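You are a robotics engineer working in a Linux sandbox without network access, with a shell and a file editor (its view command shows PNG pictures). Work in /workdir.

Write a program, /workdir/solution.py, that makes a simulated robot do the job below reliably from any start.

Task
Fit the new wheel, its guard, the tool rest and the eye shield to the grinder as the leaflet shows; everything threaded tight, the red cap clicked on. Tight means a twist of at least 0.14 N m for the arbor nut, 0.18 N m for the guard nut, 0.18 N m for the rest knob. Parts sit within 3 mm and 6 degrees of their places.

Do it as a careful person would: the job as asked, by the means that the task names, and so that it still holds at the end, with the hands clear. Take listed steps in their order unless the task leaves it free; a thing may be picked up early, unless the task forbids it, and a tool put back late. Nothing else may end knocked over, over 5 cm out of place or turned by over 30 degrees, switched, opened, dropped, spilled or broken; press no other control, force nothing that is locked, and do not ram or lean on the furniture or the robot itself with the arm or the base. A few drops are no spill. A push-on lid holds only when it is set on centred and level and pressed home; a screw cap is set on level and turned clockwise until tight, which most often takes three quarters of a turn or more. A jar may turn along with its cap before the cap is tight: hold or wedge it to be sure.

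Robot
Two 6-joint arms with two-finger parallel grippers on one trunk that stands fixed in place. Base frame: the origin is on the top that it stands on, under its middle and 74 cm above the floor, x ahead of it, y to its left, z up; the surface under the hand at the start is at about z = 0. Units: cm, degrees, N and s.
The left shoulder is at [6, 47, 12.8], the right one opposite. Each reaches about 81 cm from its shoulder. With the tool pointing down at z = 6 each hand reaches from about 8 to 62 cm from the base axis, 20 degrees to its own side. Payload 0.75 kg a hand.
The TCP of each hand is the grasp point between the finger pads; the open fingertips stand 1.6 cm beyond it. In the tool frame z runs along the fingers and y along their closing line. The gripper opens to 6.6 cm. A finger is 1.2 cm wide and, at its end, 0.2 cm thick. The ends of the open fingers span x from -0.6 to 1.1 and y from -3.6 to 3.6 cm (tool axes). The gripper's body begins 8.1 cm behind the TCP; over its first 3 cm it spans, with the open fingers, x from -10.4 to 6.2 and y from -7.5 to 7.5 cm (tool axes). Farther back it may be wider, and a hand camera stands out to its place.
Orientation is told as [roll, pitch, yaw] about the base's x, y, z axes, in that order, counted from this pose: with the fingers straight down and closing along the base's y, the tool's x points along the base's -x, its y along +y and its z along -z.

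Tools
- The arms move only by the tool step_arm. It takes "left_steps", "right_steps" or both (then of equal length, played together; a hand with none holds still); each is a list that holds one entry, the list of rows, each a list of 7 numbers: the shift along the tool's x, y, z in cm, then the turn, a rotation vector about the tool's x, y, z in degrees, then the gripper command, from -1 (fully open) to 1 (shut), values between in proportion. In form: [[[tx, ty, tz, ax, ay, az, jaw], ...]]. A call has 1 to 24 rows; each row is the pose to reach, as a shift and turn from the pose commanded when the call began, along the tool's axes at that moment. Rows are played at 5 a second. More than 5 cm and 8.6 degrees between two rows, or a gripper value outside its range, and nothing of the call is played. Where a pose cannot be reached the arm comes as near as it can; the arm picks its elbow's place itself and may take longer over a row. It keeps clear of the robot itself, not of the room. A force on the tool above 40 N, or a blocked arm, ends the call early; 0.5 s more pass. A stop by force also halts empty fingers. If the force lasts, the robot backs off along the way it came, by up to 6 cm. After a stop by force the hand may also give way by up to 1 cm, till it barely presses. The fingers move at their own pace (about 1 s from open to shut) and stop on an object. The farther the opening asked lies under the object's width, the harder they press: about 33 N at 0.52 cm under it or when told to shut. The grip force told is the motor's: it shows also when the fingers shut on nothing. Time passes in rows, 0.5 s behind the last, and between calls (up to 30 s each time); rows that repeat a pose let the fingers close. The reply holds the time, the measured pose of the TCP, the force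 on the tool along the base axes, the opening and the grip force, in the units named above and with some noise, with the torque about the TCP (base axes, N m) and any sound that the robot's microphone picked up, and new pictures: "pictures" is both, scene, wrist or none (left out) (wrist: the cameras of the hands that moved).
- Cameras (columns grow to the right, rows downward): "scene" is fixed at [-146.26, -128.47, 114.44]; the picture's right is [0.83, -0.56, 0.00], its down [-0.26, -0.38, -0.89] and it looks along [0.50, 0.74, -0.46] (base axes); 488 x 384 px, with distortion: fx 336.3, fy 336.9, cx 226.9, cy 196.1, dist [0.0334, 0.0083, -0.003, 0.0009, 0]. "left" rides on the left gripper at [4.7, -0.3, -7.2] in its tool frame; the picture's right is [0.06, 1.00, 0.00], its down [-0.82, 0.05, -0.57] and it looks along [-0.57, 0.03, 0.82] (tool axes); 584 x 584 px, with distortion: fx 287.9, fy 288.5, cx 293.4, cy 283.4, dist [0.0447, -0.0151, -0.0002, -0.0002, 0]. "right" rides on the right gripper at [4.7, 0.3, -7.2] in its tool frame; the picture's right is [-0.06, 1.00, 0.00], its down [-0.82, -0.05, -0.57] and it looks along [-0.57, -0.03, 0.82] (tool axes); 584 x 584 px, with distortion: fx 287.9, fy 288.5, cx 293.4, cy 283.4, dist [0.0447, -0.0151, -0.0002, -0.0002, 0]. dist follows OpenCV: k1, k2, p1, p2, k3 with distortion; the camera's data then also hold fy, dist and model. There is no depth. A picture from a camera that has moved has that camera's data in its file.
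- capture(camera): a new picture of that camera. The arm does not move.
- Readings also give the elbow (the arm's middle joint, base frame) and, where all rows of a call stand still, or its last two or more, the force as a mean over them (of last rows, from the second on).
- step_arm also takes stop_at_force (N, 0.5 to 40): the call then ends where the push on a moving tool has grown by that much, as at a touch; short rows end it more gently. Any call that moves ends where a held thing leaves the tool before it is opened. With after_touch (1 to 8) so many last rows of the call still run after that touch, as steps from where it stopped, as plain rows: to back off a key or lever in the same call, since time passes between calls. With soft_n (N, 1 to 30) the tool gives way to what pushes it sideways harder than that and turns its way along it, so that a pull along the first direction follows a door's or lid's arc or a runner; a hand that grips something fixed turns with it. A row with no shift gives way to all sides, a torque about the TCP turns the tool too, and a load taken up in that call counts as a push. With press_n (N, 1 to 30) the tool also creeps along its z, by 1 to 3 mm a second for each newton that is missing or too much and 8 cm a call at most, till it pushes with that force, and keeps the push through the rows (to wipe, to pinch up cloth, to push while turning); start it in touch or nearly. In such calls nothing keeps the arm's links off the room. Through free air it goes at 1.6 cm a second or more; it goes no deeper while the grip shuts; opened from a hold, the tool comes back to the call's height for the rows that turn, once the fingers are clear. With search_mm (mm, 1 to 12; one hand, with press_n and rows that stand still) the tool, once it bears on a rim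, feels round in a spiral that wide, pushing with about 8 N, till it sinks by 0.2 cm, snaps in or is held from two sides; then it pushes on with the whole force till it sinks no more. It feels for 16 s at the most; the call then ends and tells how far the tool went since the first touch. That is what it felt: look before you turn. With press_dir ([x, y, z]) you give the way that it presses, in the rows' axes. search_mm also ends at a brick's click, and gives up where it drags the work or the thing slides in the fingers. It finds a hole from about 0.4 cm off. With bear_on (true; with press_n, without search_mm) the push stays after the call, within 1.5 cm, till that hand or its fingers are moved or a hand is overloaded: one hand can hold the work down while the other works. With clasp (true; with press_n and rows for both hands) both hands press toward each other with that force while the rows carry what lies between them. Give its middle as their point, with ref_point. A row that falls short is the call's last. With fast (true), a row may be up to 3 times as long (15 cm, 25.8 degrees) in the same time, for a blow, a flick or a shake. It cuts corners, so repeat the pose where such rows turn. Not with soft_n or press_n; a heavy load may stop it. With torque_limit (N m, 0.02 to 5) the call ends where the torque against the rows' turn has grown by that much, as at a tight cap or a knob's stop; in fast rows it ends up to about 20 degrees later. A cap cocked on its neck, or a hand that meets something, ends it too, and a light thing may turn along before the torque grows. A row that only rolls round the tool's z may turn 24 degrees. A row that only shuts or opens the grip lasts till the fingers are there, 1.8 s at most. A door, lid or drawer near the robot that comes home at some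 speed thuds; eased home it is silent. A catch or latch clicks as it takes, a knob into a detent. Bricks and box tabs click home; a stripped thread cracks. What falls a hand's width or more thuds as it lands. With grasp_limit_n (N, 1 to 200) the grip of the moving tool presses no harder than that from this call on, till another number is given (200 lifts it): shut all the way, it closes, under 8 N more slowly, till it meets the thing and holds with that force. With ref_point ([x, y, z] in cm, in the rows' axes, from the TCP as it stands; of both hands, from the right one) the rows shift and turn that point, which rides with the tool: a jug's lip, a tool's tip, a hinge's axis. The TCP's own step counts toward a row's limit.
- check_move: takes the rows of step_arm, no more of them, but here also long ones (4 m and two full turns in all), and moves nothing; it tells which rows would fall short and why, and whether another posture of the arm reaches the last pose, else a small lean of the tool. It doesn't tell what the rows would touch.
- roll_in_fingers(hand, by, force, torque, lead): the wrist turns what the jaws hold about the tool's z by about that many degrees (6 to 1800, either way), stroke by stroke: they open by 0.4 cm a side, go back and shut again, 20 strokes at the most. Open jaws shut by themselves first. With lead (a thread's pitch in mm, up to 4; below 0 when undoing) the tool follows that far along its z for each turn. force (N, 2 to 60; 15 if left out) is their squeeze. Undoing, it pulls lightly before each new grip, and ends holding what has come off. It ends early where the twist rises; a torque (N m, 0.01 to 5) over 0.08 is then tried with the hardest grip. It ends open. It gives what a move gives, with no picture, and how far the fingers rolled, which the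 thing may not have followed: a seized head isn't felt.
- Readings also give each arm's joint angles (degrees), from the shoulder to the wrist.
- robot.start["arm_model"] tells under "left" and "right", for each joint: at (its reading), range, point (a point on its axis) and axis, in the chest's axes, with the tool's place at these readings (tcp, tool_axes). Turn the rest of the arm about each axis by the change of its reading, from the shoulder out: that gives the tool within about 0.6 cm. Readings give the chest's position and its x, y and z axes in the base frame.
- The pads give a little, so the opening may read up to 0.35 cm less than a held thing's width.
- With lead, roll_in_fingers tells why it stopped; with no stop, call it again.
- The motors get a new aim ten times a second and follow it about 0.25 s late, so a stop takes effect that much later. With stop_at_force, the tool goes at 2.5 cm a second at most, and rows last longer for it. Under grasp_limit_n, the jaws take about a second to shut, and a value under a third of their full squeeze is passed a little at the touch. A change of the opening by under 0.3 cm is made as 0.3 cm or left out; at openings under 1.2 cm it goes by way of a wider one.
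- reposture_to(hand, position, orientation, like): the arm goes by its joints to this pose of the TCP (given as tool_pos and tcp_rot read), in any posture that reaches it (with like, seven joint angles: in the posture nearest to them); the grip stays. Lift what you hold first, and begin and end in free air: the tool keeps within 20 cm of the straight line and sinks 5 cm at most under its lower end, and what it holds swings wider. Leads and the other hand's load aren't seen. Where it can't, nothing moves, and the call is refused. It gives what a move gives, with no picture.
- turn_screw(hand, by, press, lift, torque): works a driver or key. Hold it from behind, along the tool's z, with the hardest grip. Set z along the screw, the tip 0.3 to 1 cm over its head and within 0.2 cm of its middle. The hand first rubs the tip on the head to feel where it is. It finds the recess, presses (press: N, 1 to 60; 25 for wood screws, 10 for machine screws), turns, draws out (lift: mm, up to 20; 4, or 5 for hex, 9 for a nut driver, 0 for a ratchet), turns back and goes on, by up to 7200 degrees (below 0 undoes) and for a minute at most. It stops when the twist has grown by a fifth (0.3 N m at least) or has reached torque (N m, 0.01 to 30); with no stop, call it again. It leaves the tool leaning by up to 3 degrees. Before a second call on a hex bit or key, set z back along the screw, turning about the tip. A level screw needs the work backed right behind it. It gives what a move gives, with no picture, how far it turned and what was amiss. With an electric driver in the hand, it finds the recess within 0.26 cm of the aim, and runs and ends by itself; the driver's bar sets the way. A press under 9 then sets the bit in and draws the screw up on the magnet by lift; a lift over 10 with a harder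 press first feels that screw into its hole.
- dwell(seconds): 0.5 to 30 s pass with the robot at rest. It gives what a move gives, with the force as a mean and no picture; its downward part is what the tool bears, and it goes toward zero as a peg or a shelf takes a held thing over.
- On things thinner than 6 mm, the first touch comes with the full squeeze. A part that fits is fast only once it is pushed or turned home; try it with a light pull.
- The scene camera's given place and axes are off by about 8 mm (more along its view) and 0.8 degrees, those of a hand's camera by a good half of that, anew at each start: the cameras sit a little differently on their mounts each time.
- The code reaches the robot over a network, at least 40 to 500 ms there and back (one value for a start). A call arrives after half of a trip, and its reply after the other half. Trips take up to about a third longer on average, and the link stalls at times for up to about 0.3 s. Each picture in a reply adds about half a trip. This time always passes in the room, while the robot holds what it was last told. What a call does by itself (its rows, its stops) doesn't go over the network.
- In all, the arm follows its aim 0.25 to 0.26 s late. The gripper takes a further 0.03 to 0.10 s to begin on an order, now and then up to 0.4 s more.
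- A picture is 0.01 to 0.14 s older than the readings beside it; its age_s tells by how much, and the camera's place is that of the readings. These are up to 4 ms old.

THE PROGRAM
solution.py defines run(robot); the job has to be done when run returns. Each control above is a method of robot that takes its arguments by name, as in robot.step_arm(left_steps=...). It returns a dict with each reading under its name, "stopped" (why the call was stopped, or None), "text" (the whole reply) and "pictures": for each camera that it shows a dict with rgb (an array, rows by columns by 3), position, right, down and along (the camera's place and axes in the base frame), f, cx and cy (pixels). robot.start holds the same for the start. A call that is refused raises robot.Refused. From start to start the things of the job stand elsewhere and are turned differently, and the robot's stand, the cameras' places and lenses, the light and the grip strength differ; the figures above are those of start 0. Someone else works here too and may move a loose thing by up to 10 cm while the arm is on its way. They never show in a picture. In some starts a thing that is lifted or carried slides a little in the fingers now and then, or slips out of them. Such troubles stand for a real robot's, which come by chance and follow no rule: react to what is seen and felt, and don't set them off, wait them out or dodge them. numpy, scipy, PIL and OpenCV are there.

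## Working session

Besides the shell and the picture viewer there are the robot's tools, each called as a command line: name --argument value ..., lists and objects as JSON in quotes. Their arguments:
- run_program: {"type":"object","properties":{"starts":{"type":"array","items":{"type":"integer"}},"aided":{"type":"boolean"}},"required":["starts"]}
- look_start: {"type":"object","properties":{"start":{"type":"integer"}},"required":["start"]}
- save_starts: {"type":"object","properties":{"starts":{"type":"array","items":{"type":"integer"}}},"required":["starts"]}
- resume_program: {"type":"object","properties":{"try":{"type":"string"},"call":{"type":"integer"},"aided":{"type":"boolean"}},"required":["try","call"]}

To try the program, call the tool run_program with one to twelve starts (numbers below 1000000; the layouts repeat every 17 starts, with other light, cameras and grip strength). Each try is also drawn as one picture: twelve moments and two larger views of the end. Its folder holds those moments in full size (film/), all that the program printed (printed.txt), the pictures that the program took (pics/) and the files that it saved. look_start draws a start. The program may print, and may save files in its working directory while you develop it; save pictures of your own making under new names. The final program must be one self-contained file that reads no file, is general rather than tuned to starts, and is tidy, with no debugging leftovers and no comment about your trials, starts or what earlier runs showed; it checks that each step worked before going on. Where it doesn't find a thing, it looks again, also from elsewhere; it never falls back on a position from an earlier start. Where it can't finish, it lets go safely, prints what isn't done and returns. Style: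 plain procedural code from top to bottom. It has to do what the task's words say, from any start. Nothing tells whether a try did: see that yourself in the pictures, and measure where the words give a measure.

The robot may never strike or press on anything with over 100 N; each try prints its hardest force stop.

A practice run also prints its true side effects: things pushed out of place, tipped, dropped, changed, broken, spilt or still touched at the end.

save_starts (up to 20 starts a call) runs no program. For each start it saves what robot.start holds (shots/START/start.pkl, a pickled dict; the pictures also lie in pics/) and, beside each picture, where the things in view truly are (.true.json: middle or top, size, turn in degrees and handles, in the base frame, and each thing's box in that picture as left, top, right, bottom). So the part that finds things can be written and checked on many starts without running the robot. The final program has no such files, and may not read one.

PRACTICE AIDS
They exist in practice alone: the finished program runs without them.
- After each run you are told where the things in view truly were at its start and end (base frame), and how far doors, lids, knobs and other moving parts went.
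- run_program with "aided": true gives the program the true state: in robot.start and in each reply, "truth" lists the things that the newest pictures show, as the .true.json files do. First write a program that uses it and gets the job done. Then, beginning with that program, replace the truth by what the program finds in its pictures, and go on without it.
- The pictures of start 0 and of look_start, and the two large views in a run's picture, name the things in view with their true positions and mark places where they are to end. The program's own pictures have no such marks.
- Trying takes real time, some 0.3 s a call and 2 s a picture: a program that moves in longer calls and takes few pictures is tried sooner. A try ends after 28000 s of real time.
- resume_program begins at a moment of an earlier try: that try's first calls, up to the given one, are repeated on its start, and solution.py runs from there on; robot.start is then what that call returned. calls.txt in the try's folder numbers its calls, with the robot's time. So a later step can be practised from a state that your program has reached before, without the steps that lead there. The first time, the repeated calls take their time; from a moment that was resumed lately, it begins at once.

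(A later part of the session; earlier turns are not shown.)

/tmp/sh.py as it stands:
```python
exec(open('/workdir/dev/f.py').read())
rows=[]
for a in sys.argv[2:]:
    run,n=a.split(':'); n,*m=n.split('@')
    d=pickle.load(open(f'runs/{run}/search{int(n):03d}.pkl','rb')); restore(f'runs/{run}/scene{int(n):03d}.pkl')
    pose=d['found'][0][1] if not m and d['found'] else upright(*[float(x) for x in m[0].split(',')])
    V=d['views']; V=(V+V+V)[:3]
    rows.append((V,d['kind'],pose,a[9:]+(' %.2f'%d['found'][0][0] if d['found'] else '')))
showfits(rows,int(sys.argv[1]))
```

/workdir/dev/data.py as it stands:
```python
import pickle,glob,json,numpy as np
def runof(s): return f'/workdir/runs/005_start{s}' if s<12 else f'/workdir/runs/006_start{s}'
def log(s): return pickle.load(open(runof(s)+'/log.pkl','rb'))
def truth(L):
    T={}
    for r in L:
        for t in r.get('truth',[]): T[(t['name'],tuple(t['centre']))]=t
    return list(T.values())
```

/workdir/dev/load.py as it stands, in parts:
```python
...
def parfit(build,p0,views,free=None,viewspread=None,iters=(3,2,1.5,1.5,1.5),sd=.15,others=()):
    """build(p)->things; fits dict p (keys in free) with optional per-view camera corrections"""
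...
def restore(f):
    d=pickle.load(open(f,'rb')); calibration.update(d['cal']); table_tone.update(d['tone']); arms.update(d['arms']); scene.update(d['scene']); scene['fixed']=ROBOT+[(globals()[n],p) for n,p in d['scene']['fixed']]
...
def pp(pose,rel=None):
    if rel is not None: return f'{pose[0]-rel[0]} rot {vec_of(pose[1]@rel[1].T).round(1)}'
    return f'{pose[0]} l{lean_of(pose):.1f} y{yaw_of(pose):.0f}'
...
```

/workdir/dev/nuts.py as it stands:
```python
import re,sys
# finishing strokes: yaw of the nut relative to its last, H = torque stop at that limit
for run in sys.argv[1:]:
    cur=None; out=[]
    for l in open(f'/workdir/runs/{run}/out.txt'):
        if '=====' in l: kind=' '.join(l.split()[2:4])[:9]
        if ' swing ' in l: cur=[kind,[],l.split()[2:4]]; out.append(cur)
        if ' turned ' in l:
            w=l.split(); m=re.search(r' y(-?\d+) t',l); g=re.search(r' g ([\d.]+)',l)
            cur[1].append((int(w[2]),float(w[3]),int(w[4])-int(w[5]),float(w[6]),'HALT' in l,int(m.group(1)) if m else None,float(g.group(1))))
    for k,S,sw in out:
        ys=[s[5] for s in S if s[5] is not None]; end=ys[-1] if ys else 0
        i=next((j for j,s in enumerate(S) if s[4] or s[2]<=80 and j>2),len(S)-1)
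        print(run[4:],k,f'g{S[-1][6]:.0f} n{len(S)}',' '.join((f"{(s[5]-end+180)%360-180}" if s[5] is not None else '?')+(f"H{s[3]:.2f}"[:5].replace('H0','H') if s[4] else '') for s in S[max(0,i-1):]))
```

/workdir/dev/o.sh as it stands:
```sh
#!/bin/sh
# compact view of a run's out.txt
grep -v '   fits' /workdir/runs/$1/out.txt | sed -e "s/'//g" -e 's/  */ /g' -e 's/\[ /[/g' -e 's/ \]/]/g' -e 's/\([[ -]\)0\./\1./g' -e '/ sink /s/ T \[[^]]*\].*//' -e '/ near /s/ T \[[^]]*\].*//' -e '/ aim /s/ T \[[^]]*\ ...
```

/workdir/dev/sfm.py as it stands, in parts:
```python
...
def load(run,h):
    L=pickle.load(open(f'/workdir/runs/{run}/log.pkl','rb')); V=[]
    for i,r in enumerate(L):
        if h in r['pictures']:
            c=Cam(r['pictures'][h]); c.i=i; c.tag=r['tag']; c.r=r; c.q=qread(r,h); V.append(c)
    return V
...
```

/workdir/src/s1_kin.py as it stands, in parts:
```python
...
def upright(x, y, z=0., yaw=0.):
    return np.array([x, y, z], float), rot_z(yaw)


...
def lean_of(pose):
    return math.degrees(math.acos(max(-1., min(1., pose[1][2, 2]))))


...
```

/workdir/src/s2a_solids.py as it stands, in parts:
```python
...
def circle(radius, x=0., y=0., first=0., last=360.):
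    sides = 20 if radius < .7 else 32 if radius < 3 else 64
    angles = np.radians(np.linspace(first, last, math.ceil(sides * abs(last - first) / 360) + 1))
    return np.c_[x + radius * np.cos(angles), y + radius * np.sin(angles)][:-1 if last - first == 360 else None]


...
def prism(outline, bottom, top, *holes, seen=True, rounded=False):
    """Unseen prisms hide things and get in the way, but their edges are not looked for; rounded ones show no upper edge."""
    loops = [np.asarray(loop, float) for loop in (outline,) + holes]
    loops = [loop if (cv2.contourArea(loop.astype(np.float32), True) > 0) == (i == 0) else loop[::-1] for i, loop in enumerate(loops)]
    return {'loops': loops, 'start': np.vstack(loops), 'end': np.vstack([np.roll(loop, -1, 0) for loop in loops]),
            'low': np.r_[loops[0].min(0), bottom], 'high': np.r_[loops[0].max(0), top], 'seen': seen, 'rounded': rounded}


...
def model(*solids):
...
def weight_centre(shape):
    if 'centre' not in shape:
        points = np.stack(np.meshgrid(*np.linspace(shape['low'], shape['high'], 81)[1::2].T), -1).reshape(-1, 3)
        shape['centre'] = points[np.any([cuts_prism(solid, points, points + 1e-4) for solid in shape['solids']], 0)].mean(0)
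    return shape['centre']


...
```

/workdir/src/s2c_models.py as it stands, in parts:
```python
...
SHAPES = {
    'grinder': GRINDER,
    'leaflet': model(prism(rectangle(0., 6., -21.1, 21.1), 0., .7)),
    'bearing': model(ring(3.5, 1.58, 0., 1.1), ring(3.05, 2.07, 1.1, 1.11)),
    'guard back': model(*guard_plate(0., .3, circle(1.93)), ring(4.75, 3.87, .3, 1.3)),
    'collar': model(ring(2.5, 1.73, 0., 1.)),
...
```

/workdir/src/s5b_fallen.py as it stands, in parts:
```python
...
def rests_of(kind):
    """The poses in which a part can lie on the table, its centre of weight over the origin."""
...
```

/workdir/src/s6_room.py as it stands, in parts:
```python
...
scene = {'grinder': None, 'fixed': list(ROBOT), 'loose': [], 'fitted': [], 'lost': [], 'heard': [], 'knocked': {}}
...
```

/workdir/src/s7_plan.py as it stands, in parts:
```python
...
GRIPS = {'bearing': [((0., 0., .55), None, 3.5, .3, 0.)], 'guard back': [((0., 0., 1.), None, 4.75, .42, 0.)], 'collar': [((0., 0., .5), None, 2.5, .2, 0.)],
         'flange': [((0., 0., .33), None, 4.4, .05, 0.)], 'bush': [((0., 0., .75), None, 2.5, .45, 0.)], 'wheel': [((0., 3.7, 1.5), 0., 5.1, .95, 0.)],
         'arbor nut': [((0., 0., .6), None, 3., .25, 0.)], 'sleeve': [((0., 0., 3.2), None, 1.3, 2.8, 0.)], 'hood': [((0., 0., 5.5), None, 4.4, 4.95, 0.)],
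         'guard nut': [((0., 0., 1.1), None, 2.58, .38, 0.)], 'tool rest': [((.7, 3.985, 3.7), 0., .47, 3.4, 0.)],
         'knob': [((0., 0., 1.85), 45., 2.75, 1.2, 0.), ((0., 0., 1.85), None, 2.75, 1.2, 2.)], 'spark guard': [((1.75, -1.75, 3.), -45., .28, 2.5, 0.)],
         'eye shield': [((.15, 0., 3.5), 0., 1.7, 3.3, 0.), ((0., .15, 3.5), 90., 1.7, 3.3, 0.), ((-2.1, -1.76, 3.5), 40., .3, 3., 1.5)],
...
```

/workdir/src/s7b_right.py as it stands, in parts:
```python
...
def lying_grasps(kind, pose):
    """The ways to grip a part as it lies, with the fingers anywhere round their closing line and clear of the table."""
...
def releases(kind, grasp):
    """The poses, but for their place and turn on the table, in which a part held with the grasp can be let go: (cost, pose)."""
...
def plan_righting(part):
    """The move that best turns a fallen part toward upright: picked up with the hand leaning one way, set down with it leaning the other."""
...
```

```bash
cd /workdir; sh dev/o.sh 020_start1 230 | awk '/=====/{f=($3=="eye")} f' | grep -v ' aim \| floor\| sink\| near' | head -50
```

```text
616 ===== eye shield .19 right 10.0 [17.02 -9.73 -.] l0.0 y65 3390 139
619 close .78 .27 [17.02 -9.74 -.] l0.0 y64 true [17.7 -12.7] z0.0 y-26 t0
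620 close .74 .3 [17.03 -9.76 .] l0.0 y64 true [17.7 -12.7] z0.0 y-26 t0
624 picked F [-1.6 -.7 -5.8] T [.14 -.08 .03] w 1.68 [.02 . -.15] rot [-.1 .1 -.]
625 ! step_arm stopped in row 5 (right hand): the held thing left the tool; the commanded pose is now the measured one
625 LOST right [18.39 -10.18 17.86] l0.1 y58
630 search eye shield [18.39 -10.18 17.86] 3 [(0.78 [10.92 -5.84 1.1] l89.9 y141) (0.65 [7.91 -9.67 .83] l90.7 y142) (0.2 [9.59 -6.8 .] l0.0 y52)] true [11.7 -9.6] z-3.6 y-38 t90
635 search eye shield [11.03 -9. .79] 3 [(0.67 [10.83 -5.8 1.17] l89.9 y142) (0.58 [7.74 -9.58 1.05] l90.0 y142) (0.56 [7.92 -9.62 1.09] l89.8 y141)] true [11.7 -9.6] z-3.6 y-38 t90
635 ===== eye shield 5.95 right -.0 [10.83 -5.8 1.17] l89.9 y142 True 3463 150
638 close .83 .4 [10.85 -5.82 1.17] l89.9 y142 true [11.7 -9.6] z-3.6 y-38 t90
639 close .84 .45 [10.83 -5.85 1.17] l89.9 y142 true [11.7 -9.6] z-3.6 y-38 t90
643 picked F [.2 .3 -5.] T [.2 . -.04] w 4.76 [.04 . -.12] rot [-.5 -. -.1]
647 put [.02 .01 -.02] F [-1. 1.8 6.6] T [.09 -.01 -.13] w 4.76
652 search eye shield [15.93 -21.08 3.63] 3 [(0.78 [16.72 -22.65 1.17] l89.7 y-58) (0.75 [20.78 -20. 1.01] l89.5 y-58) (0.33 [20.72 -19.98 .91] l89.4 y122)] true [17.2 -18.8] z-3.6 y123 t90
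655 search eye shield [17.64 -19.62 .85] 3 [(0.7 [16.71 -22.6 1.28] l89.6 y-58) (0.57 [20.72 -19.86 1.08] l90.9 y-56) (0.37 [20.73 -19.96 1.13] l90.3 y123)] true [17.2 -18.8] z-3.6 y123 t90
655 ===== eye shield 5.61 right -.0 [16.71 -22.6 1.28] l89.6 y-58 True 3549 163
657 close .81 .53 [16.75 -22.59 1.28] l89.6 y-58 true [17.2 -18.8] z-3.6 y123 t90
658 close .82 .57 [16.73 -22.62 1.28] l89.6 y-58 true [17.2 -18.8] z-3.6 y123 t90
662 picked F [-.5 -.1 -5.6] T [.16 -.11 -.04] w 4.76 [.01 . -.07] rot [-.1 -.1 -.]
665 put [-.02 -.04 -.07] F [-.7 1.1 4.6] T [.05 -.22 -.14] w 4.76
670 search eye shield [14.04 -19.91 1.49] 3 [(0.73 [19.26 -21.51 1.12] l89.6 y-107) (0.72 [14.6 -20.03 1.18] l90.0 y-107) (0.36 [14.58 -20.22 1.18] l90.6 y74)] true [17.8 -17.9] z-3.6 y74 t90
673 search eye shield [17.54 -18.85 .85] 3 [(0.63 [14.59 -20.17 1.22] l89.7 y-107) (0.61 [19.28 -21.44 1.1] l90.5 y-106) (0.33 [14.44 -20.11 1.27] l90.0 y74)] true [17.8 -17.9] z-3.6 y74 t90
673 ===== eye shield 5.52 right -.0 [14.59 -20.17 1.22] l89.7 y-107 True 3629 176
675 close .85 .44 [14.66 -20.06 1.22] l89.7 y-107 true [17.8 -17.9] z-3.6 y74 t90
676 close .86 .47 [14.66 -20.05 1.22] l89.7 y-107 true [17.8 -17.9] z-3.6 y74 t90
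680 picked F [-.5 .4 -5.6] T [.14 -.02 -.02] w 4.76 [-.01 . -.09] rot [. .2 -.]
683 put [.01 -.01 -.14] F [-.4 .3 3.3] T [-.16 -.11 -.04] w 4.76
689 search eye shield [13.85 -16.13 1.98] 3 [(0.75 [13.07 -16.71 1.15] l90.0 y173) (0.74 [12.46 -21.58 .95] l90.4 y173) (0.04 [-5.71 1.78 .] l0.0 y13)] true [15.9 -19.5] z-3.6 y-7 t90
693 search eye shield [14.8 -19.35 .82] 3 [(0.67 [13.2 -16.79 1.26] l89.7 y172) (0.59 [12.52 -21.58 1.09] l90.8 y174) (0.36 [12.59 -21.58 1.15] l90.3 y-7)] true [15.9 -19.5] z-3.6 y-7 t90
693 ===== eye shield 4.86 right -65.0 [13.2 -16.79 1.26] l89.7 y172 True 3708 186
695 close .76 .47 [13.05 -16.81 1.26] l89.7 y173 true [15.9 -19.5] z-3.6 y-7 t90
696 close .72 .46 [13.01 -16.88 1.26] l89.7 y173 true [15.9 -19.5] z-3.6 y-7 t90
700 picked F [.8 . -5.6] T [.07 .08 .13] w 1.68 [-.04 . -.] rot [-.1 . .1]
703 put [.06 -.08 -.] F [-1.2 -.1 5.3] T [-.09 -.26 -.06] w 1.68
708 search eye shield [13.76 -18.66 .97] 3 [(0.79 [14.57 -18.44 .] l0.0 y162) (0.68 [14.56 -18.41 4.75] l179.6 y-118) (0.4 [14.54 -18.5 .] l0.0 y76)] true [17.4 -17.3] z0.0 y72 t0
713 search eye shield [16.5 -17.66 2.4] 3 [(0.74 [14.54 -18.4 .] l0.0 y162) (0.58 [14.67 -18.37 4.8] l179.9 y-118) (0.52 [14.54 -18.39 .] l0.0 y-17)] true [17.4 -17.3] z0.0 y72 t0
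713 ===== eye shield .19 right 10.0 [14.54 -18.4 .] l0.0 y162 3794 202
715 close .73 .16 [14.54 -18.4 .] l0.0 y162 true [17.4 -17.3] z0.0 y72 t0
716 close .69 .14 [14.51 -18.43 .] l0.0 y162 true [17.4 -17.3] z0.0 y72 t0
720 picked F [-.9 . -5.] T [.18 -.05 .01] w 1.68 [-.05 . -.1] rot [. .1 -.1]
725 measured .69 [-.05 -.04 -.04 -.35 .56 .72] [32.46 -15.82 20.17] l0.9 y0 true [30.2 -17.7] z20.0 y-89 t1
728 measured .75 [-.04 .01 .07 -.07 -.12 .21] [32.3 -16.01 18.66] l0.1 y-0 true [30.0 -17.8] z18.5 y-90 t0
730 measured .74 [.03 .03 -.04 .33 .04 .23] [32.46 -15.96 17.79] l0.6 y-0 true [30.2 -17.8] z17.6 y-90 t1
733 down True
735 seen .73 [-.04 .01 .01] rot [.7 .1 .1] true [30.1 -17.7] z13.2 y-90 t1
735 STEP 18 eye shield 3863
```

```bash
cd /workdir; for s in 12 13 14 15 16 0 11 1 3 4 7 8; do sh dev/o.sh 020_start$s 200 | awk -v s=$s '/=====/{k=$3" "$4" "$5" "$6} / sink /{sk=$3" "$4" "$5" "$6" "$8" "$9" "$10} /measured/{m=$3" "$4" "$5" "$6" > "$10" "$11" "$12" "$13" "$16" "$17" "$18" "$20} /down False/{print s,k,"|",sk,"|",m}'; done; cat > /tmp/t8.py <<'E'
exec(open('/workdir/dev/load.py').read())
restore('/workdir/runs/020_start1/scene655.pkl'); d=pickle.load(open('/workdir/runs/020_start1/search655.pkl','rb'))
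part={'kind':'eye shield','pose':d['found'][0][1]}; scene['loose'].append(part)
m=plan_righting(part); print(m['cost'],m['grasp']['cost'],m['grasp']['width'],m['grasp']['end'],pp(m['to']),m['to'][1])
G=lying_grasps('eye shield',part['pose'])
for g in G:
    R=releases('eye shield',g); b=min(R,key=lambda r:r[0]) if R else None
    print(g['width'],g['tilt'],round(g['cost'],1),b and (round(b[0],1),pp(b[1])))
E
OMP_NUM_THREADS=1 python /tmp/t8.py | awk 'NR<6 || NR%3==0'
```

```text
13 flange .34 left 20.0 | 17.4 [-.11 -.07 1.39] [8.6 -10.2 1.8] | .7 [. .01 .02 > [34.8 2.79 17.82] l0.8 [35.3 3.1] z17.5 t1
13 sleeve 2.45 right 40.0 | 17.8 [-.17 -.09 5.48] [3.5 5.4 -.6] | .8 [-.01 -.01 -.01 > [42.85 2.63 18.35] l0.3 [43.3 2.9] z18.2 t0
14 bush .01 right 10.0 | 17.4 [-.02 -.03 3.03] [3.1 3.9 1.7] | .72 [-. -. -. > [35.06 -6.85 17.84] l0.1 [35.2 -7.2] z17.8 t1
14 wheel 3.85 left 30.0 | 14.7 [.04 .08 .14] [.8 .6 -.6] | step_arm stopped in row > the held thing left the commanded pose now
14 flange 1.32 left 30.0 | 17.4 [-.01 .04 1.57] [7.6 -14.8 3.4] | .63 [-. .01 .01 > [35.08 -6.74 17.99] l0.8 [35.3 -6.9] z17.7 t1
16 bearing .67 right 20.0 | 17.4 [.07 -.07 5.89] [6.2 7.2 .9] | .73 [.01 .01 -.01 > [40.11 -2.03 17.81] l0.3 [40.3 -2.1] z17.7 t1
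16 flange 1.03 left 30.0 | 17.4 [-.08 .08 1.66] [7.3 -10.4 3.7] | .68 [-.01 .02 .01 > [39.94 -1.85 18.04] l0.7 [40.2 -1.8] z17.8 t1
16 sleeve 2.42 right 30.0 | 17.8 [-.08 -. 5.35] [7.5 14.9 4.6] | .85 [-.01 -.01 -.02 > [36.47 5.29 18.25] l1.1 [36.8 5.2] z18.1 t1
16 sleeve 2.42 right 30.0 | 17.8 [-.04 -.07 5.43] [5.7 8. 2.9] | .85 [-.01 -.01 . > [36.44 5.25 18.32] l0.6 [36.8 5.2] z18.2 t0
0 flange .99 left 30.0 | 17.4 [.06 . 1.53] [4.8 -7.2 .5] | .64 [-.02 .04 .03 > [39.61 -1.76 17.99] l0.6 [40.3 -1.8] z17.8 t1
11 collar .78 right 20.0 | 17.4 [.11 .03 4.91] [2.9 3.7 1.4] | .67 [. -.01 -. > [35.64 -7.01 17.89] l0.1 [35.4 -7.0] z17.8 t1
11 collar .78 right 20.0 | 17.4 [-.02 .02 4.93] [1.7 1.7 2.4] | .68 [.01 .05 -.05 > [35.52 -6.95 17.88] l0.3 [35.3 -7.0] z17.8 t1
11 flange 1.72 left 30.0 | 17.4 [-.02 .06 3.97] [5.3 -7.9 .] | .61 [-.01 .01 .01 > [35.54 -6.88 17.93] l0.2 [35.2 -6.9] z17.7 t0
11 sleeve 1.03 right 20.0 | 17.8 [. -.1 5.25] [8.7 8.5 3.8] | .73 [-.03 -.04 .04 > [43.64 -6.98 18.18] l0.7 [43.3 -7.1] z18.1 t0
3 guard back 2.01 left | 17.8 [-.08 .13 5.68] [6.9 -7.2 .9] | .64 [.01 -.03 -.02 > [39.82 -1.85 18.29] l1.1 [42.0 -1.9] z17.9 t1
3 bush .5 right 20.0 | 17.4 [-.01 -.02 3.05] [7.6 10.2 4.2] | .76 [-.02 -.03 .04 > [39.97 -1.99 17.84] l0.6 [40.2 -2.1] z17.7 t1
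3 bush .5 right 20.0 | 17.4 [-.13 -.07 3.12] [4.3 6.5 .9] | .76 [-. . -.01 > [39.88 -2.03 17.93] l0.4 [40.1 -2.1] z17.8 t1
3 bush .5 right 20.0 | 17.4 [-.06 -.04 2.98] [7.1 9.6 3.1] | .77 [-. -.01 -. > [39.98 -1.96 17.84] l0.8 [40.2 -2.1] z17.7 t1
3 sleeve 2.41 right 40.0 | 17.8 [-.11 -.07 5.33] [6. 6.5 -.8] | .76 [.12 .11 -.03 > [48.04 -1.99 18.32] l0.9 [48.3 -2.0] z18.0 t1
4 guard back 1.61 left | 17.8 [-.08 .09 5.73] [5.4 -5.8 -1.5] | .65 [-.02 .02 .02 > [40.29 -1.69 18.24] l0.3 [42.1 -1.9] z18.1 t0
4 bush .59 right 20.0 | 17.4 [.02 -.02 3.03] [5.8 6.8 1.1] | .73 [. -. -.01 > [40.39 -1.83 17.86] l0.3 [40.3 -2.1] z17.8 t0
8 bush .55 right 20.0 | 17.4 [.04 -.06 3.04] [7.3 9. 1.9] | .69 [. . -.01 > [40.89 -2.39 17.86] l0.8 [40.3 -2.1] z17.7 t0
8 bush .55 right 20.0 | 17.4 [-.07 -.04 3.05] [4.8 5.2 -.3] | .68 [-.01 -.01 . > [40.75 -2.39 17.88] l0.4 [40.2 -2.1] z17.8 t1
8 bush .55 right 20.0 | 17.4 [.01 -.05 3.] [7.2 9. 1.6] | .72 [.03 .02 -.05 > [40.9 -2.35 17.78] l0.5 [40.3 -2.1] z17.7 t1
8 bush .55 right 20.0 | 17.4 [.07 -.01 3.02] [4.1 7. 2.1] | .69 [. -. -.01 > [40.91 -2.35 17.86] l0.6 [40.3 -2.1] z17.8 t1
8 bush .55 right 20.0 | 17.4 [.04 -.16 3.08] [8.2 12. 5.2] | .69 [.01 -. -.01 > [40.86 -2.46 17.89] l0.1 [40.3 -2.2] z17.8 t1
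8 bush .55 right 20.0 | 17.4 [.05 -.11 3.06] [7.4 8.5 3.9] | .69 [.01 . -.03 > [40.92 -2.39 17.87] l0.4 [40.3 -2.1] z17.8 t1
5.607205171902896 1.0004187716949695 4.8 1 [ 14.05 -19.88   1.59] l30.0 y-152 [[-0.78  0.37  0.5 ]
 [-0.42 -0.91  0.  ]
 [ 0.45 -0.21  0.87]]
4.8 -0.0 1.0 (np.float64(4.5), '[-0.04 -1.59  0.42] l30.0 y-90')
4.8 -0.0 1.0 (np.float64(4.5), '[-0.16 -1.7   0.46] l30.0 y-94')
4.8 -0.0 1.0 (np.float64(4.5), '[-0.3  -1.79  0.49] l30.0 y-99')
4.8 -0.0 1.0 (np.float64(4.9), '[-0.16 -1.03  0.7 ] l40.0 y-74')
4.8 -0.0 1.0 (np.float64(4.8), '[-2.73 -1.47  3.68] l45.0 y-173')
4.8 -0.0 1.0 (np.float64(4.7), '[2.99 1.04 4.85] l50.0 y-15')
4.8 -0.0 1.0 (np.float64(4.4), '[-2.22 -1.8   2.15] l35.0 y-156')
4.8 -0.0 1.0 (np.float64(4.4), '[-2.58 -1.47  2.99] l35.0 y-174')
4.8 -0.0 1.0 (np.float64(4.4), '[2.85 1.04 3.63] l35.0 y-12')
4.8 -0.0 1.0 (np.float64(4.4), '[3.02 0.54 4.02] l35.0 y-30')
4.8 0.0 1.0 (np.float64(4.4), '[-0.07 -1.33  0.56] l35.0 y-82')
4.8 -0.0 1.0 (np.float64(4.4), '[2.97 0.72 3.92] l35.0 y-24')
4.8 -0.0 1.0 (np.float64(4.4), '[2.77 1.2  3.44] l35.0 y-6')
4.8 -0.0 1.0 (np.float64(4.4), '[-2.47 -1.6   2.73] l35.0 y-168')
4.8 -0.0 1.0 (np.float64(4.5), '[-1.95 -1.88  1.59] l30.0 y-152')
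4.8 -0.0 1.0 (np.float64(4.7), '[2.93 1.2  4.6 ] l50.0 y-8')
4.8 -0.0 1.0 (np.float64(4.9), '[-2.56 -1.6   3.06] l40.0 y-167')
4.8 -0.0 1.0 (np.float64(5.9), '[-0.58 -1.95  0.54] l30.0 y-107')
4.8 -0.0 1.0 (np.float64(4.5), '[-0.16 -1.7   0.46] l30.0 y-94')
4.8 0.0 1.0 (np.float64(4.4), '[-0.07 -1.33  0.56] l35.0 y-82')
1.7 -145.0 4.3 (np.float64(14.6), '[2.4  1.34 5.63] l90.0 y0')
1.7 -130.0 3.7 (np.float64(14.5), '[2.4  1.34 5.63] l90.0 y0')
1.7 -115.0 3.6 (np.float64(5.4), '[2.86 1.34 4.31] l50.0 y0')
1.7 -100.0 3.5 (np.float64(2.9), '[2.76 1.34 3.62] l40.0 y0')
1.7 -85.0 3.4 (np.float64(1.9), '[2.45 1.34 2.38] l25.0 y0')
1.7 -70.0 3.6 (np.float64(1.1), '[2.15 1.34 1.46] l15.0 y0')
1.7 -55.0 3.7 (np.float64(0.3), '[1.79 1.34 0.49] l5.0 y0')
1.7 -40.0 3.7 (np.float64(0.0), '[1.59 1.34 0.  ] l0.0 y0')
1.7 35.0 4.1 (np.float64(0.0), '[1.59 1.34 0.  ] l0.0 y0')
1.7 50.0 3.7 (np.float64(0.0), '[1.59 1.34 0.  ] l0.0 y0')
1.7 65.0 3.6 (np.float64(0.6), '[1.59 1.34 0.  ] l0.0 y0')
1.7 80.0 3.5 (np.float64(1.6), '[2.15 1.34 1.46] l15.0 y0')
1.7 95.0 3.4 (np.float64(2.6), '[2.57 1.34 2.81] l30.0 y0')
1.7 110.0 3.6 (np.float64(3.6), '[2.82 1.34 3.98] l45.0 y0')
1.7 125.0 3.7 (np.float64(6.5), '[2.86 1.34 4.31] l50.0 y0')
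1.7 140.0 3.7 (np.float64(14.5), '[2.4  1.34 5.63] l90.0 y0')
```

```bash
cd /workdir; cat src/s3b_fit.py; grep -n "^def " src/s2a_solids.py src/s3_cam.py src/s1_kin.py; sed -n '/^def distance_to/,/^def /p' src/s2a_solids.py; OMP_NUM_THREADS=1 python /tmp/sh.py 280 020_start4:155 020_start8:810 020_start0:695 020_start8:807
```

```text
# ----------------------------------------------------------------------------- fitting models to edges

# Weighs a change of colour more than one of brightness.
COLOUR_WEIGHTS = np.float32(np.eye(3) * 3 - 2 / 3) / np.float32(math.sqrt(3))


def visible_edges(view, things, others=(), spacing=3., most=2000):
    """Points and tangents of the things' edges that the view should show, some pixels apart."""
    eye, found = view['pose'][0], []
    for shape, (origin, axes) in things:
        edges = shape['edges']
        sight = (eye - origin) @ axes - edges[:, :3]
        first, second = (sight * edges[:, 6:9]).sum(1) > 0, (sight * edges[:, 9:12]).sum(1) > 0
        edges = edges[np.where(edges[:, 12] > 0, first != second, first | second)]
        points, tangents = origin + edges[:, :3] @ axes.T, edges[:, 3:6] @ axes.T
        pixels = project(view, points)
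        length = np.linalg.norm(project(view, points + EDGE_STEP * tangents) - pixels, axis=1) * in_picture(view, pixels)
        keep = np.diff(np.floor(np.cumsum(np.minimum(length, spacing)) / spacing), prepend=0) > 0
        lift = .025 * (edges[keep, 6:9] + edges[keep, 9:12] * (1, 1, 0) + (0, 0, .5)) @ axes.T
        found.append(np.c_[points[keep], tangents[keep], points[keep] + lift])
    found = np.vstack(found)
    found = found[np.linspace(0, len(found) - 1, min(most, len(found))).astype(int)]
    found = found[~behind_fingers(view, found[:, :3])]
    found = found[~hidden_by(list(things) + list(others), found[:, 6:], eye)]
    return found[:, :3], found[:, 3:6]


def edge_normals(view, points, tangents):
    pixels = project(view, points)
    along = project(view, points + .02 * tangents) - pixels
    return pixels, along[:, ::-1] * (1, -1) / (np.linalg.norm(along, axis=1)[:, None] + 1e-9)


def plainness(strength):
    """From the square of a relative change in colour, how plain an edge is, from 0 to 1."""
    return strength / (strength + .11 ** 2)


def edge_peaks(view, pixels, normals, reach):
    """For each point, the three plainest edges across it: their offsets in pixels and their weights."""
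    steps = np.arange(-reach - 1.5, reach + 1.6, .5)
    lines = pixels[:, None] + steps[None, :, None] * normals[:, None]
    beside = normals[:, None, ::-1] * (1, -1)
    colours = sum(sample(view['rgb'], lines + shift * beside).astype(np.float32) for shift in (-1.6, -.55, .55, 1.6)) / 4
    change = (colours[:, 4:] - colours[:, :-4]) @ COLOUR_WEIGHTS
    size = np.sqrt(np.einsum('ijk,ijk->ij', change, change))
    weight = plainness((size / ((colours[:, 4:] + colours[:, :-4]) @ np.full(3, 1 / 6) + 14)) ** 2) * in_picture(view, lines[:, 2:-2], 2)
    before, here, after = size[:, :-2], size[:, 1:-1], size[:, 2:]
    weight = weight[:, 1:-1] * ((here > before) & (here >= after))
    offset = steps[3:-3] + .25 * np.clip((before - after) / np.minimum(before - 2 * here + after, -1e-6), -1, 1)
    best = np.argsort(-weight * np.exp(-(offset / reach) ** 2), axis=1)[:, :3]
    return np.take_along_axis(offset, best, 1), np.take_along_axis(weight, best, 1)


def moved(pose, step):
    """The pose shifted and turned about its own origin."""
    return pose[0] + step[:3], rot_vec(step[3:]) @ pose[1]


def pixel_slopes(view, points, centre):
    """How the points' pixels move for each of the six steps of a body that turns about centre."""
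    pixels = project(view, points)
    shift = np.stack([project(view, points + .01 * unit) - pixels for unit in np.eye(3)], -1) / .01
    return np.concatenate([shift, np.radians(np.cross((points - centre)[:, None], shift))], -1)


def refine(sights, pose, spread, reaches=(4., 2.5, 1.5), prior=None):
    """Pulls a body onto the edges in its pictures.

    sights holds (view, points, tangents) for the body at pose; spread tells how unsure each of its six
    steps from prior is (or, as rows, by which steps it is likely to be off). Returns the pose, how well the edges agree (0 to 1), and the steps' covariance.
    """
    sights = [(view, (points - pose[0]) @ pose[1], tangents @ pose[1]) for view, points, tangents in sights if len(points)]
    ways = np.diag(spread) if np.ndim(spread) == 1 else spread
    prior, stiffness = prior or pose, np.linalg.inv(ways.T @ ways + 1e-8 * np.eye(6))
    if not sights:
        return pose, 0., np.linalg.inv(stiffness)
    for reach in reaches:
        parts = []
        for view, points, tangents in sights:
            points = pose[0] + points @ pose[1].T
            pixels, normals = edge_normals(view, points, tangents @ pose[1].T)
            parts.append((np.einsum('ni,nik->nk', normals, pixel_slopes(view, points, pose[0])), *edge_peaks(view, pixels, normals, reach + 1)))
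        slopes, offsets, weights = [np.vstack(column) for column in zip(*parts)]
        step, so_far = np.zeros(6), pose_error(pose, prior)
        for blur in np.maximum(np.array([.6, .6, .45, .45, .35, .35]) * reach, .6):
            miss = offsets - (slopes @ step)[:, None]
            share = weights * np.exp(-.5 * (miss / blur) ** 2)
            agreement = (weights * np.exp(-.5 * (miss / .9) ** 2)).max(1).mean()
            share /= share.sum(1, keepdims=True) + .25
            normal = slopes.T @ (slopes * share.sum(1)[:, None]) / (2 * blur) ** 2 + stiffness
            step = step + np.linalg.solve(normal, slopes.T @ (share * miss).sum(1) / (2 * blur) ** 2 - stiffness @ (so_far + step))
        pose = moved(pose, step)
    return pose, float(agreement), np.linalg.inv(normal)


def edge_maps(view, low, high, blur):
    """Plainness of edges in eight directions, for a window of the picture."""
    window = cv2.GaussianBlur(view['rgb'][low[1]:high[1], low[0]:high[0]].astype(np.float32), (0, 0), .8)
    across, down = [cv2.transform(cv2.Sobel(window, -1, *order, scale=.3), COLOUR_WEIGHTS) for order in ((1, 0), (0, 1))]
    total = np.ones((1, 3), np.float32)
    level = (cv2.transform(window, total) / 3 + 14) ** 2
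    xx, xy, yy = [cv2.transform(a * b, total) / level for a, b in ((across, across), (across, down), (down, down))]
    maps = [plainness(xx * math.cos(a) ** 2 + xy * math.sin(2 * a) + yy * math.sin(a) ** 2) for a in np.arange(8) * math.pi / 8]
    maps = [np.maximum(maps[k] - .7 * maps[(k + 4) % 8], 0) for k in range(8)]
    return np.stack([cv2.GaussianBlur(layer, (0, 0), blur) for layer in maps])


def edge_scores(sights, pose, steps, blur):
    """Scores many small steps of a body by the edges under its outline."""
    total, count = np.zeros(len(steps)), 0
    for view, points, tangents in sights:
        if len(points) < 4:
            continue
        pixels, normals = edge_normals(view, points, tangents)
        layer = np.round(np.arctan2(normals[:, 1], normals[:, 0]) * 8 / math.pi).astype(int) % 8
        spots = (pixel_slopes(view, points, pose[0]).astype(np.float32) @ steps.T.astype(np.float32) + pixels[..., None].astype(np.float32) + .5).astype(np.int32)
        columns, rows = np.clip(spots[:, 0], 0, view['rgb'].shape[1] - 1), np.clip(spots[:, 1], 0, view['rgb'].shape[0] - 1)
        low = max(columns.min() - 4, 0), max(rows.min() - 4, 0)
        maps = edge_maps(view, low, (columns.max() + 5, rows.max() + 5), blur)
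        total += maps[layer[:, None], rows - low[1], columns - low[0]].sum(0)
        count += len(points)
    return total / max(count, 1)


def search(sights, pose, steps, blur=1.):
    return moved(pose, steps[edge_scores(sights, pose, steps, blur).argmax()])


def home_in(sights, pose, ways):
    """Searches at random, from coarse to fine; the rows of ways are the steps by which the body is likely to be off."""
    chance, best = np.random.default_rng(0), np.zeros((1, len(ways)))
    for blur, width in ((2.5, 1.), (1.8, .4), (1.3, .2), (1., .09)):
        draws = np.repeat(best, 2500 // len(best), 0)
        draws = np.vstack([best, draws + width * chance.normal(size=draws.shape)])
        scores = edge_scores(sights, pose, draws @ ways, blur)
        best = draws[np.argsort(.004 * (draws ** 2).sum(1) - scores / (scores.max() + 1e-9))[:25]]
    return moved(pose, best[0] @ ways)


def step_grid(*axes):
    """All combinations of steps; each axis is (reach, step), or None where the body does not move."""
    values = [np.arange(-round(a[0] / a[1]), round(a[0] / a[1]) + 1) * a[1] if a else [0.] for a in axes + (None,) * (6 - len(axes))]
    grid = np.stack(np.meshgrid(*values), -1).reshape(-1, 6)
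    return grid[np.argsort(np.abs(grid).sum(1), kind='stable')]


def sights_of(views, things, others=(), spacing=3.):
    return [(view, *visible_edges(view, things, others, spacing)) for view in views]
src/s2a_solids.py:9:def circle(radius, x=0., y=0., first=0., last=360.):
src/s2a_solids.py:15:def rectangle(x0, x1, y0, y1):
src/s2a_solids.py:19:def turned(outline, angle):
src/s2a_solids.py:23:def lug(angle, root, root_width, tip, tip_radius):
src/s2a_solids.py:28:def prism(outline, bottom, top, *holes, seen=True, rounded=False):
src/s2a_solids.py:36:def ring(outer, inner, bottom, top):
src/s2a_solids.py:40:def cuts_prism(solid, points, ends):
src/s2a_solids.py:60:def prism_edges(solid):
src/s2a_solids.py:80:def model(*solids):
src/s2a_solids.py:91:def corners_of(*solids):
src/s2a_solids.py:95:def weight_centre(shape):
src/s2a_solids.py:102:def hidden_by(things, points, eye):
src/s2a_solids.py:112:def outline_field(solid):
src/s2a_solids.py:122:def distance_to(things, points):
src/s3_cam.py:3:def make_view(hand, q, opening, picture):
src/s3_cam.py:13:def pose_view(view):
src/s3_cam.py:18:def to_pixels(view, local):
src/s3_cam.py:29:def project(view, points):
src/s3_cam.py:33:def local_rays(view, pixels):
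src/s3_cam.py:39:def hit_level(camera, rays, height):
src/s3_cam.py:45:def in_picture(view, pixels, margin=4):
src/s3_cam.py:51:def sample(image, pixels, mode=cv2.INTER_LINEAR):
src/s3_cam.py:56:def level_grid(low, high, step, height):
src/s1_kin.py:34:def rot_x(angle):
src/s1_kin.py:39:def rot_y(angle):
src/s1_kin.py:44:def rot_z(angle):
src/s1_kin.py:49:def rot_vec(vector):
src/s1_kin.py:53:def vec_of(rotation):
src/s1_kin.py:57:def wrap(angle):
src/s1_kin.py:61:def heading(vector):
src/s1_kin.py:65:def norm(vector):
src/s1_kin.py:69:def compose(a, b):
src/s1_kin.py:73:def invert(a):
src/s1_kin.py:77:def shifted(pose, by):
src/s1_kin.py:81:def upright(x, y, z=0., yaw=0.):
src/s1_kin.py:85:def yaw_of(pose):
src/s1_kin.py:89:def lean_of(pose):
src/s1_kin.py:93:def tool_axes(azimuth, tilt):
src/s1_kin.py:98:def arm_points(hand, q):
src/s1_kin.py:108:def forward(hand, q):
src/s1_kin.py:112:def inverse(hand, pose):
src/s1_kin.py:129:def jacobian(hand, q):
src/s1_kin.py:139:def pose_error(goal, pose):
src/s1_kin.py:143:def read_joints(reply, hand):
src/s1_kin.py:155:def camera_mount(hand, errors):
src/s1_kin.py:162:def true_tool(hand, q, errors=None):
src/s1_kin.py:166:def true_camera(hand, q, errors=None):
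def distance_to(things, points):
    """Distance of each point from the nearest of the things, up to FIELD_REACH."""
    flat = np.asarray(points, np.float32).reshape(-1, 3)
    x, y, z = flat.T.copy()
    nearest = np.full(len(flat), FIELD_REACH, np.float32)
    for shape, (origin, axes) in things:
        middle, half = origin + axes @ (shape['low'] + shape['high']) / 2, np.abs(axes) @ ((shape['high'] - shape['low']) / 2 + FIELD_REACH)
        middle, half = middle.astype(np.float32), half.astype(np.float32)
        near = np.flatnonzero((np.abs(z - middle[2]) < half[2]) & (np.abs(y - middle[1]) < half[1]) & (np.abs(x - middle[0]) < half[0]))
        local = (flat[near] - origin) @ axes
        for solid in shape['solids'] if len(near) else ():
            close = np.flatnonzero(((local > solid['low'] - FIELD_REACH) & (local < solid['high'] + FIELD_REACH)).all(1))
            cell = ((local[close, :2] - solid['low'][:2] + FIELD_REACH) / FIELD_STEP + .5).astype(int)
            level = outline_field(solid)[cell[:, 1], cell[:, 0]]
            vertical = np.maximum(solid['low'][2] - local[close, 2], local[close, 2] - solid['high'][2])
            distance = np.hypot(np.maximum(level, 0), np.maximum(vertical, 0)) + np.minimum(np.maximum(level, vertical), 0)
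            nearest[near[close]] = np.minimum(nearest[near[close]], distance)
    return nearest.reshape(np.shape(points)[:-1])
```

View /tmp/m.png

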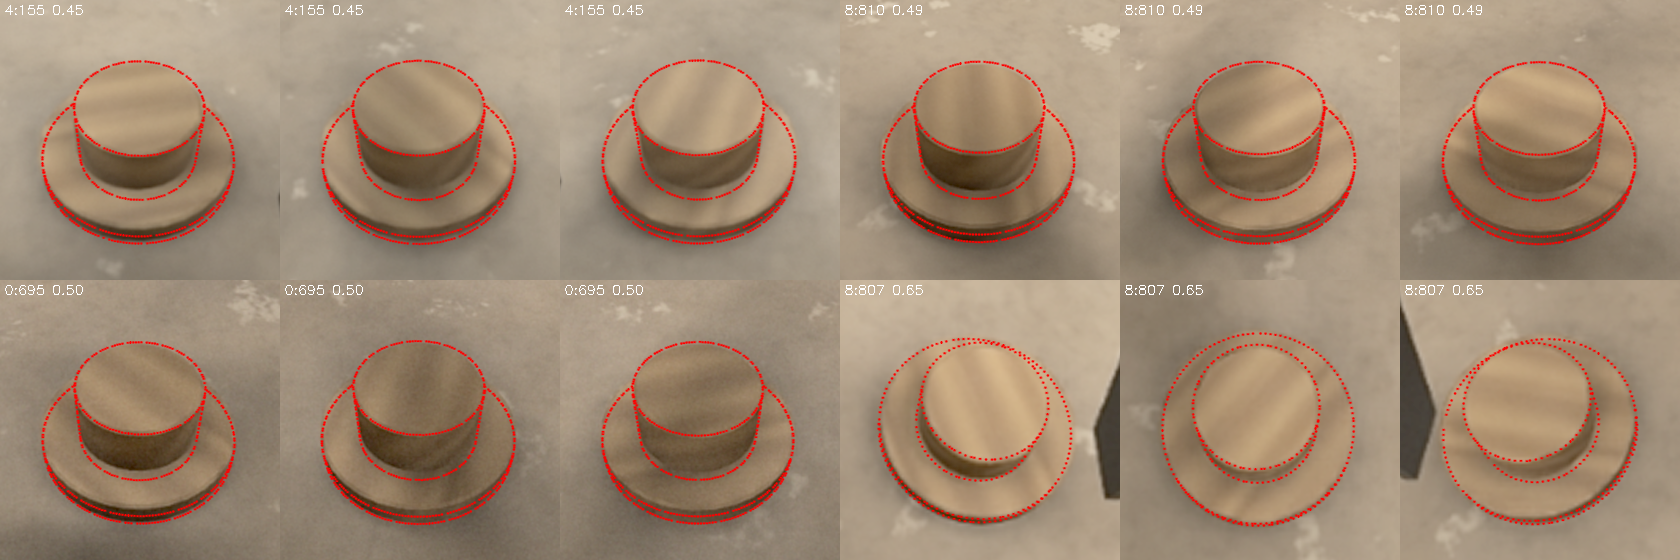

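```bash
cd /workdir; cat > /tmp/t9.py <<'E'
exec(open('/workdir/dev/load.py').read())
for run,n in (('020_start4',155),('020_start8',810),('020_start0',695)):
    d=pickle.load(open(f'runs/{run}/search{n:03d}.pkl','rb')); restore(f'runs/{run}/scene{n:03d}.pkl'); P=d['found'][0][1]
    b=lambda p:[(model(prism(circle(p['R']),0.,p['h']),prism(circle(p['r']),p['h'],p['H'])),upright(p['x'],p['y']))]
    parfit(b,dict(R=3.6,h=.85,r=2.15,H=3.,x=P[0][0],y=P[0][1]),d['views'],viewspread=[.05,.05,.05,.1,.1,.1],iters=(4,3,2,1.5,1.5))
E
OMP_NUM_THREADS=1 python /tmp/t9.py; cat dev/ed.py; sed -n '/^def weight_centre/,/^def outline_field/p' src/s2a_solids.py; sed -n 1,8p src/s2a_solids.py; for s in 12 13 14 15 16 0 11 1 3 7 8; do python dev/nuts.py 020_start$s; done | cut -c1-200
```

```text
agree 0.671 R=3.60 h=0.90 r=2.19 H=2.90 x=33.45 y=25.58
agree 0.736 R=3.59 h=0.90 r=2.19 H=2.88 x=46.07 y=42.69
agree 0.728 R=3.58 h=0.90 r=2.18 H=2.89 x=25.24 y=23.51
def sub(p,*pairs):
    p='/workdir/'+p; s=open(p).read()
    for a,b in zip(pairs[::2],pairs[1::2]):
        assert s.count(a)==1,(p,a,s.count(a))
        s=s.replace(a,b)
    open(p,'w').write(s)
def between(p,a,b,new):
    p='/workdir/'+p; s=open(p).read(); i=s.index(a); j=s.index(b,i) if b else len(s); open(p,'w').write(s[:i]+new+s[j:])
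def weight_centre(shape):
    if 'centre' not in shape:
        points = np.stack(np.meshgrid(*np.linspace(shape['low'], shape['high'], 81)[1::2].T), -1).reshape(-1, 3)
        shape['centre'] = points[np.any([cuts_prism(solid, points, points + 1e-4) for solid in shape['solids']], 0)].mean(0)
    return shape['centre']


def hidden_by(things, points, eye):
    hidden = np.zeros(len(points), bool)
    for shape, (origin, axes) in things:
        local, local_eye = (points - origin) @ axes, (eye - origin) @ axes
        if len(local) and (np.maximum(local.max(0), local_eye) > shape['low']).all() and (np.minimum(local.min(0), local_eye) < shape['high']).all():
            for solid in shape['solids']:
                hidden |= cuts_prism(solid, local, local_eye)
    return hidden


def outline_field(solid):


# ----------------------------------------------------------------------------- solids
# A model is a set of upright prisms with points along their edges. A thing is a pair (model, pose).

EDGE_STEP, FIELD_STEP, FIELD_REACH = .1, .08, 4.


start12 arbor nut g33 n12 22 6H.15 0H.21 0H.27
start12 guard nut g33 n20 166 91 12 6H.19 5H.25 0H.31
start12 guard nut g33 n25 148 73 8H.19 9H.25 0H.31
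start12 guard nut g33 n16 47 23H.19 7H.25 0H.31
start12 knob 0.29 g33 n16 95 21H.19 13H.25 0H.31
start13 arbor nut g33 n11 170 3H.15 0H.21 0H.27
start13 guard nut g33 n20 139 64 3H.19 2H.25 0H.31
start13 guard nut g33 n16 144 14H.19 9H.25 1 0H.31
start13 guard nut g33 n16 147 73 18H.19 6H.25 0H.31
start13 knob 0.11 g34 n16 75 13H.19 12H.25 0H.31
start14 arbor nut g26 n12 55 18H.15 6H.21 0H.27
start14 guard nut g26 n20 -160 124 52 35H.19 -1 0H.25 0H.31
start14 guard nut g26 n17 12 10H.19 3 3H.25 0H.31
start14 guard nut g27 n20 7 -68 -144 140 65 10 8H.19 1 0H.25 0H.31
start14 knob 0.11 g26 n16 76 21H.19 8H.25 0H.31
start15 arbor nut g33 n13 111 0H.15 1H.21 0H.27
start15 guard nut g33 n23 86 2H.19 0H.25 0H.31
start15 guard nut g33 n15 162 11H.19 4H.25 0H.31
start15 guard nut g33 n17 -153 134 59 20H.19 2H.25 0H.31
start15 knob 2.83 g33 n23 41 17H.19 8H.25 0H.31
start16 arbor nut g29 n17 39 12H.15 1H.21 0H.27
start16 guard nut g29 n25 -159 125 45 21H.19 0 0H.25 0H.31
start16 guard nut g29 n26 77 6H.19 2H.25 0H.31
start16 guard nut g29 n17 10 9H.19 8 0H.25 0H.31
start16 knob 0.11 g30 n16 71 21H.19 9H.25 0H.31
start0 arbor nut g33 n15 0 0H.15 0H.21 0H.27
start0 guard nut g33 n24 102 28 15H.19 8H.25 0 0H.31
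start0 guard nut g33 n16 30 18H.19 5H.25 0H.31
start0 guard nut g33 n16 55 21H.19 7H.25 0H.31
start0 knob 0.13 g33 n16 82 10H.19 4H.25 0H.31
start11 arbor nut g23 n13 37 9H.15 0H.21 0 0H.27
start11 guard nut g23 n20 104 27 -50 -127 157 85 20H.19 6H.25 0H.31
start11 guard nut g23 n16 168 6H.19 2H.25 1 0H.31
start11 guard nut g23 n39 141 81 21 -40 -98 -160 138 76 16 -41 -101 -160 140 78 19 -41 -100 -161 140 81 18 -41 -100 -162 140 81 19 -42 -102 -162 138 78 19 7H.19 6 2H.25 0H.31
start11 knob 1.26 g23 n23 40 13H.19 8H.25 0H.31
start1 arbor nut g22 n12 47 16H.15 6H.21 0H.27
start1 guard nut g22 n23 -98 -168 118 43 11H.19 3 2H.25 2 1 1 0 0
start1 guard nut g22 n21 65 12H.19 4 3H.25 2 2 1 1 0
start1 guard nut g22 n22 -139 151 78 11H.19 4H.25 3 2 2 1 1 0
start1 knob 2.28 g22 n23 39 12H.19 6H.25 0H.31
start3 arbor nut g23 n15 49 2H.15 0H.21 0H.27
start3 guard nut g23 n28 101 28 8H.19 3 2 2 2 1 1H.25 0
start3 guard nut g23 n32 55 6H.19 2H.25 2 2 1 1 1 0
start3 guard nut g22 n22 -154 131 56 6H.19 4 4 2 1 1H.25 1 0
start3 knob 0.11 g23 n16 77 14H.19 7H.25 0H.31
start7 arbor nut g33 n11 129 2H.15 1H.21 0H.27
start7 guard nut g33 n20 91 20H.19 6H.25 4 0 0H.31
start7 guard nut g33 n19 156 10H.19 5H.25 3 2 1 1 0H.31
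start7 guard nut g33 n16 74 18H.19 6H.25 0H.31
start7 knob 1.77 g33 n23 69 16H.19 9H.25 0H.31
start8 arbor nut g33 n18 50 7H.15 0H.21 0H.27
start8 guard nut g33 n26 16 13H.19 7H.25 6 0 0H.31
start8 guard nut g33 n18 -174 110 37 7H.19 2 2H.25 0H.31
start8 guard nut g33 n16 60 16H.19 7H.25 0H.31
start8 knob 0.11 g33 n16 73 15H.19 7H.25 0H.31
```

```bash
cd /workdir; grep -h 'search knob' runs/019_start*/out.txt | sed 's/.*true/true/' | sort | uniq | cut -c1-60; cat > /tmp/t10.py <<'E'
exec(open('/workdir/dev/load.py').read())
for k in SHAPES:
    if k in GRIPS: print(k,weight_centre(SHAPES[k]),[round(lean_of(r)) for r in rests_of(k)])
E
python /tmp/t10.py; sed -n 1,34p src/s1_kin.py; sed -n 1,60p src/s3_cam.py | head -20
```

```text
true 
true [-1.0, -11.9] z-0.9 y1 t90
true [12.1, 21.9] z0.0 y46 t0
true [12.4, -18.2] z-1.2 y55 t76
true [12.4, -20.4] z0.0 y45 t0
true [12.8, -20.3] z0.0 y134 t0
true [13.4, 2.0] z-1.2 y155 t76
true [14.1, 14.4] z0.0 y32 t180
true [18.1, 30.0] z0.0 y-74 t0
true [18.6, -17.9] z-1.2 y49 t76
true [20.5, -32.2] z-1.2 y-97 t76
true [22.6, -20.2] z0.0 y-144 t0
true [22.9, -20.2] z0.0 y26 t0
true [23.0, 23.9] z0.0 y-165 t0
true [23.7, -50.9] z0.0 y-23 t180
true [24.6, 20.2] z-0.9 y129 t90
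true [24.6, 20.3] z0.0 y175 t0
true [24.8, 20.2] z0.0 y-5 t0
true [26.7, -31.0] z-0.9 y-115 t90
true [27.2, -16.2] z-0.9 y85 t90
true [33.2, -23.5] z-0.9 y54 t90
true [40.3, -28.6] z0.0 y-126 t0
true [41.6, -30.3] z0.0 y54 t0
true [41.7, -30.7] z-1.2 y22 t76
true [44.2, -27.9] z0.0 y-175 t180
true [45.9, -34.0] z0.0 y47 t180
true [46.8, -38.1] z-0.9 y87 t90
true [48.2, 7.2] z-0.9 y29 t90
bearing [-0.    0.    0.56] [0, 90]
guard back [ 1.03 -0.09  0.23] [0, 180]
collar [0.  0.  0.5] [0, 90]
flange [-0.    0.    0.34] [0, 180, 90]
bush [-0.   -0.    0.76] [0, 90]
wheel [0.   0.   0.81] [0]
arbor nut [-0.   0.   0.6] [0, 90]
sleeve [-0.   -0.    2.25] [90, 0]
hood [ 1.31 -0.09  3.68] [180, 0]
guard nut [-0.   -0.    1.05] [180, 0, 49, 90]
tool rest [0.37 2.59 1.51] [0, 90, 90, 139, 90]
knob [-0.    0.    1.38] [180, 77, 70, 0, 129]
spark guard [ 0.89 -0.89  0.97] [91, 91, 0, 121, 121, 131, 90]
eye shield [-1.59 -1.34  2.4 ] [90, 90, 180, 0]
cap [-0.   -0.    0.63] [0, 180, 90, 131]
block [-0.    0.    1.22] [0, 180, 119]
"""Fits wheel, guard, tool rest and eye shield to a bench grinder with two arms.

The arms first look the bench over and calibrate themselves on what they see. Then each part of
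the leaflet is found, picked up, measured in the fingers, set on its pin and checked in place.
Lengths are in cm, angles in degrees. A pose is a pair (position, rotation matrix) in the base frame.
"""
import functools
import math
import re

import cv2
import numpy as np
from scipy.spatial import ConvexHull
from scipy.spatial.transform import Rotation

cv2.setNumThreads(1)

# ----------------------------------------------------------------------------- geometry of the arms

HANDS = ('left', 'right')
SHOULDER = {'left': np.array([6., 47., 12.81]), 'right': np.array([6., -47., 12.81])}
ELBOW_OFFSET, UPPER_ARM, FOREARM, HAND_LENGTH = 5.955, 30., 30., 19.98
JOINT_MIN = np.array([-175., -104., 2., -175., -105., -175.])
JOINT_MAX = np.array([175., 70., 178., 175., 126., 175.])
TOOL_DOWN = np.diag([-1., 1., -1.])
WRIST_TO_TOOL = np.array([[0., 0., 1.], [0., 1., 0.], [-1., 0., 0.]])
UP = np.array([0., 0., 1.])
OPEN = 6.6

# Joint offsets (6), shift (3) and turn (3) of the camera on its mount, per arm; found anew in each run.
calibration = {hand: np.zeros(12) for hand in HANDS}


def rot_x(angle):
# ----------------------------------------------------------------------------- pictures

def make_view(hand, q, opening, picture):
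    """A hand camera's picture with its lens, the arm's state and the camera's true pose."""
    view = {'hand': hand, 'q': q, 'opening': opening, 'rgb': np.asarray(picture['rgb'], np.uint8),
            'focal': np.array([picture['f'], picture.get('fy', picture['f'])], float),
            'centre': np.array([picture['cx'], picture['cy']], float),
            'dist': np.array(picture.get('dist', np.zeros(5)), float)}
    pose_view(view)
    return view


def pose_view(view):
    view['tool'] = true_tool(view['hand'], view['q'])
    view['pose'] = true_camera(view['hand'], view['q'])


def to_pixels(view, local):
    """Pixels of points given in the camera's frame; points behind it land far outside the picture."""
    depth = np.maximum(local[..., 2], .3)
```

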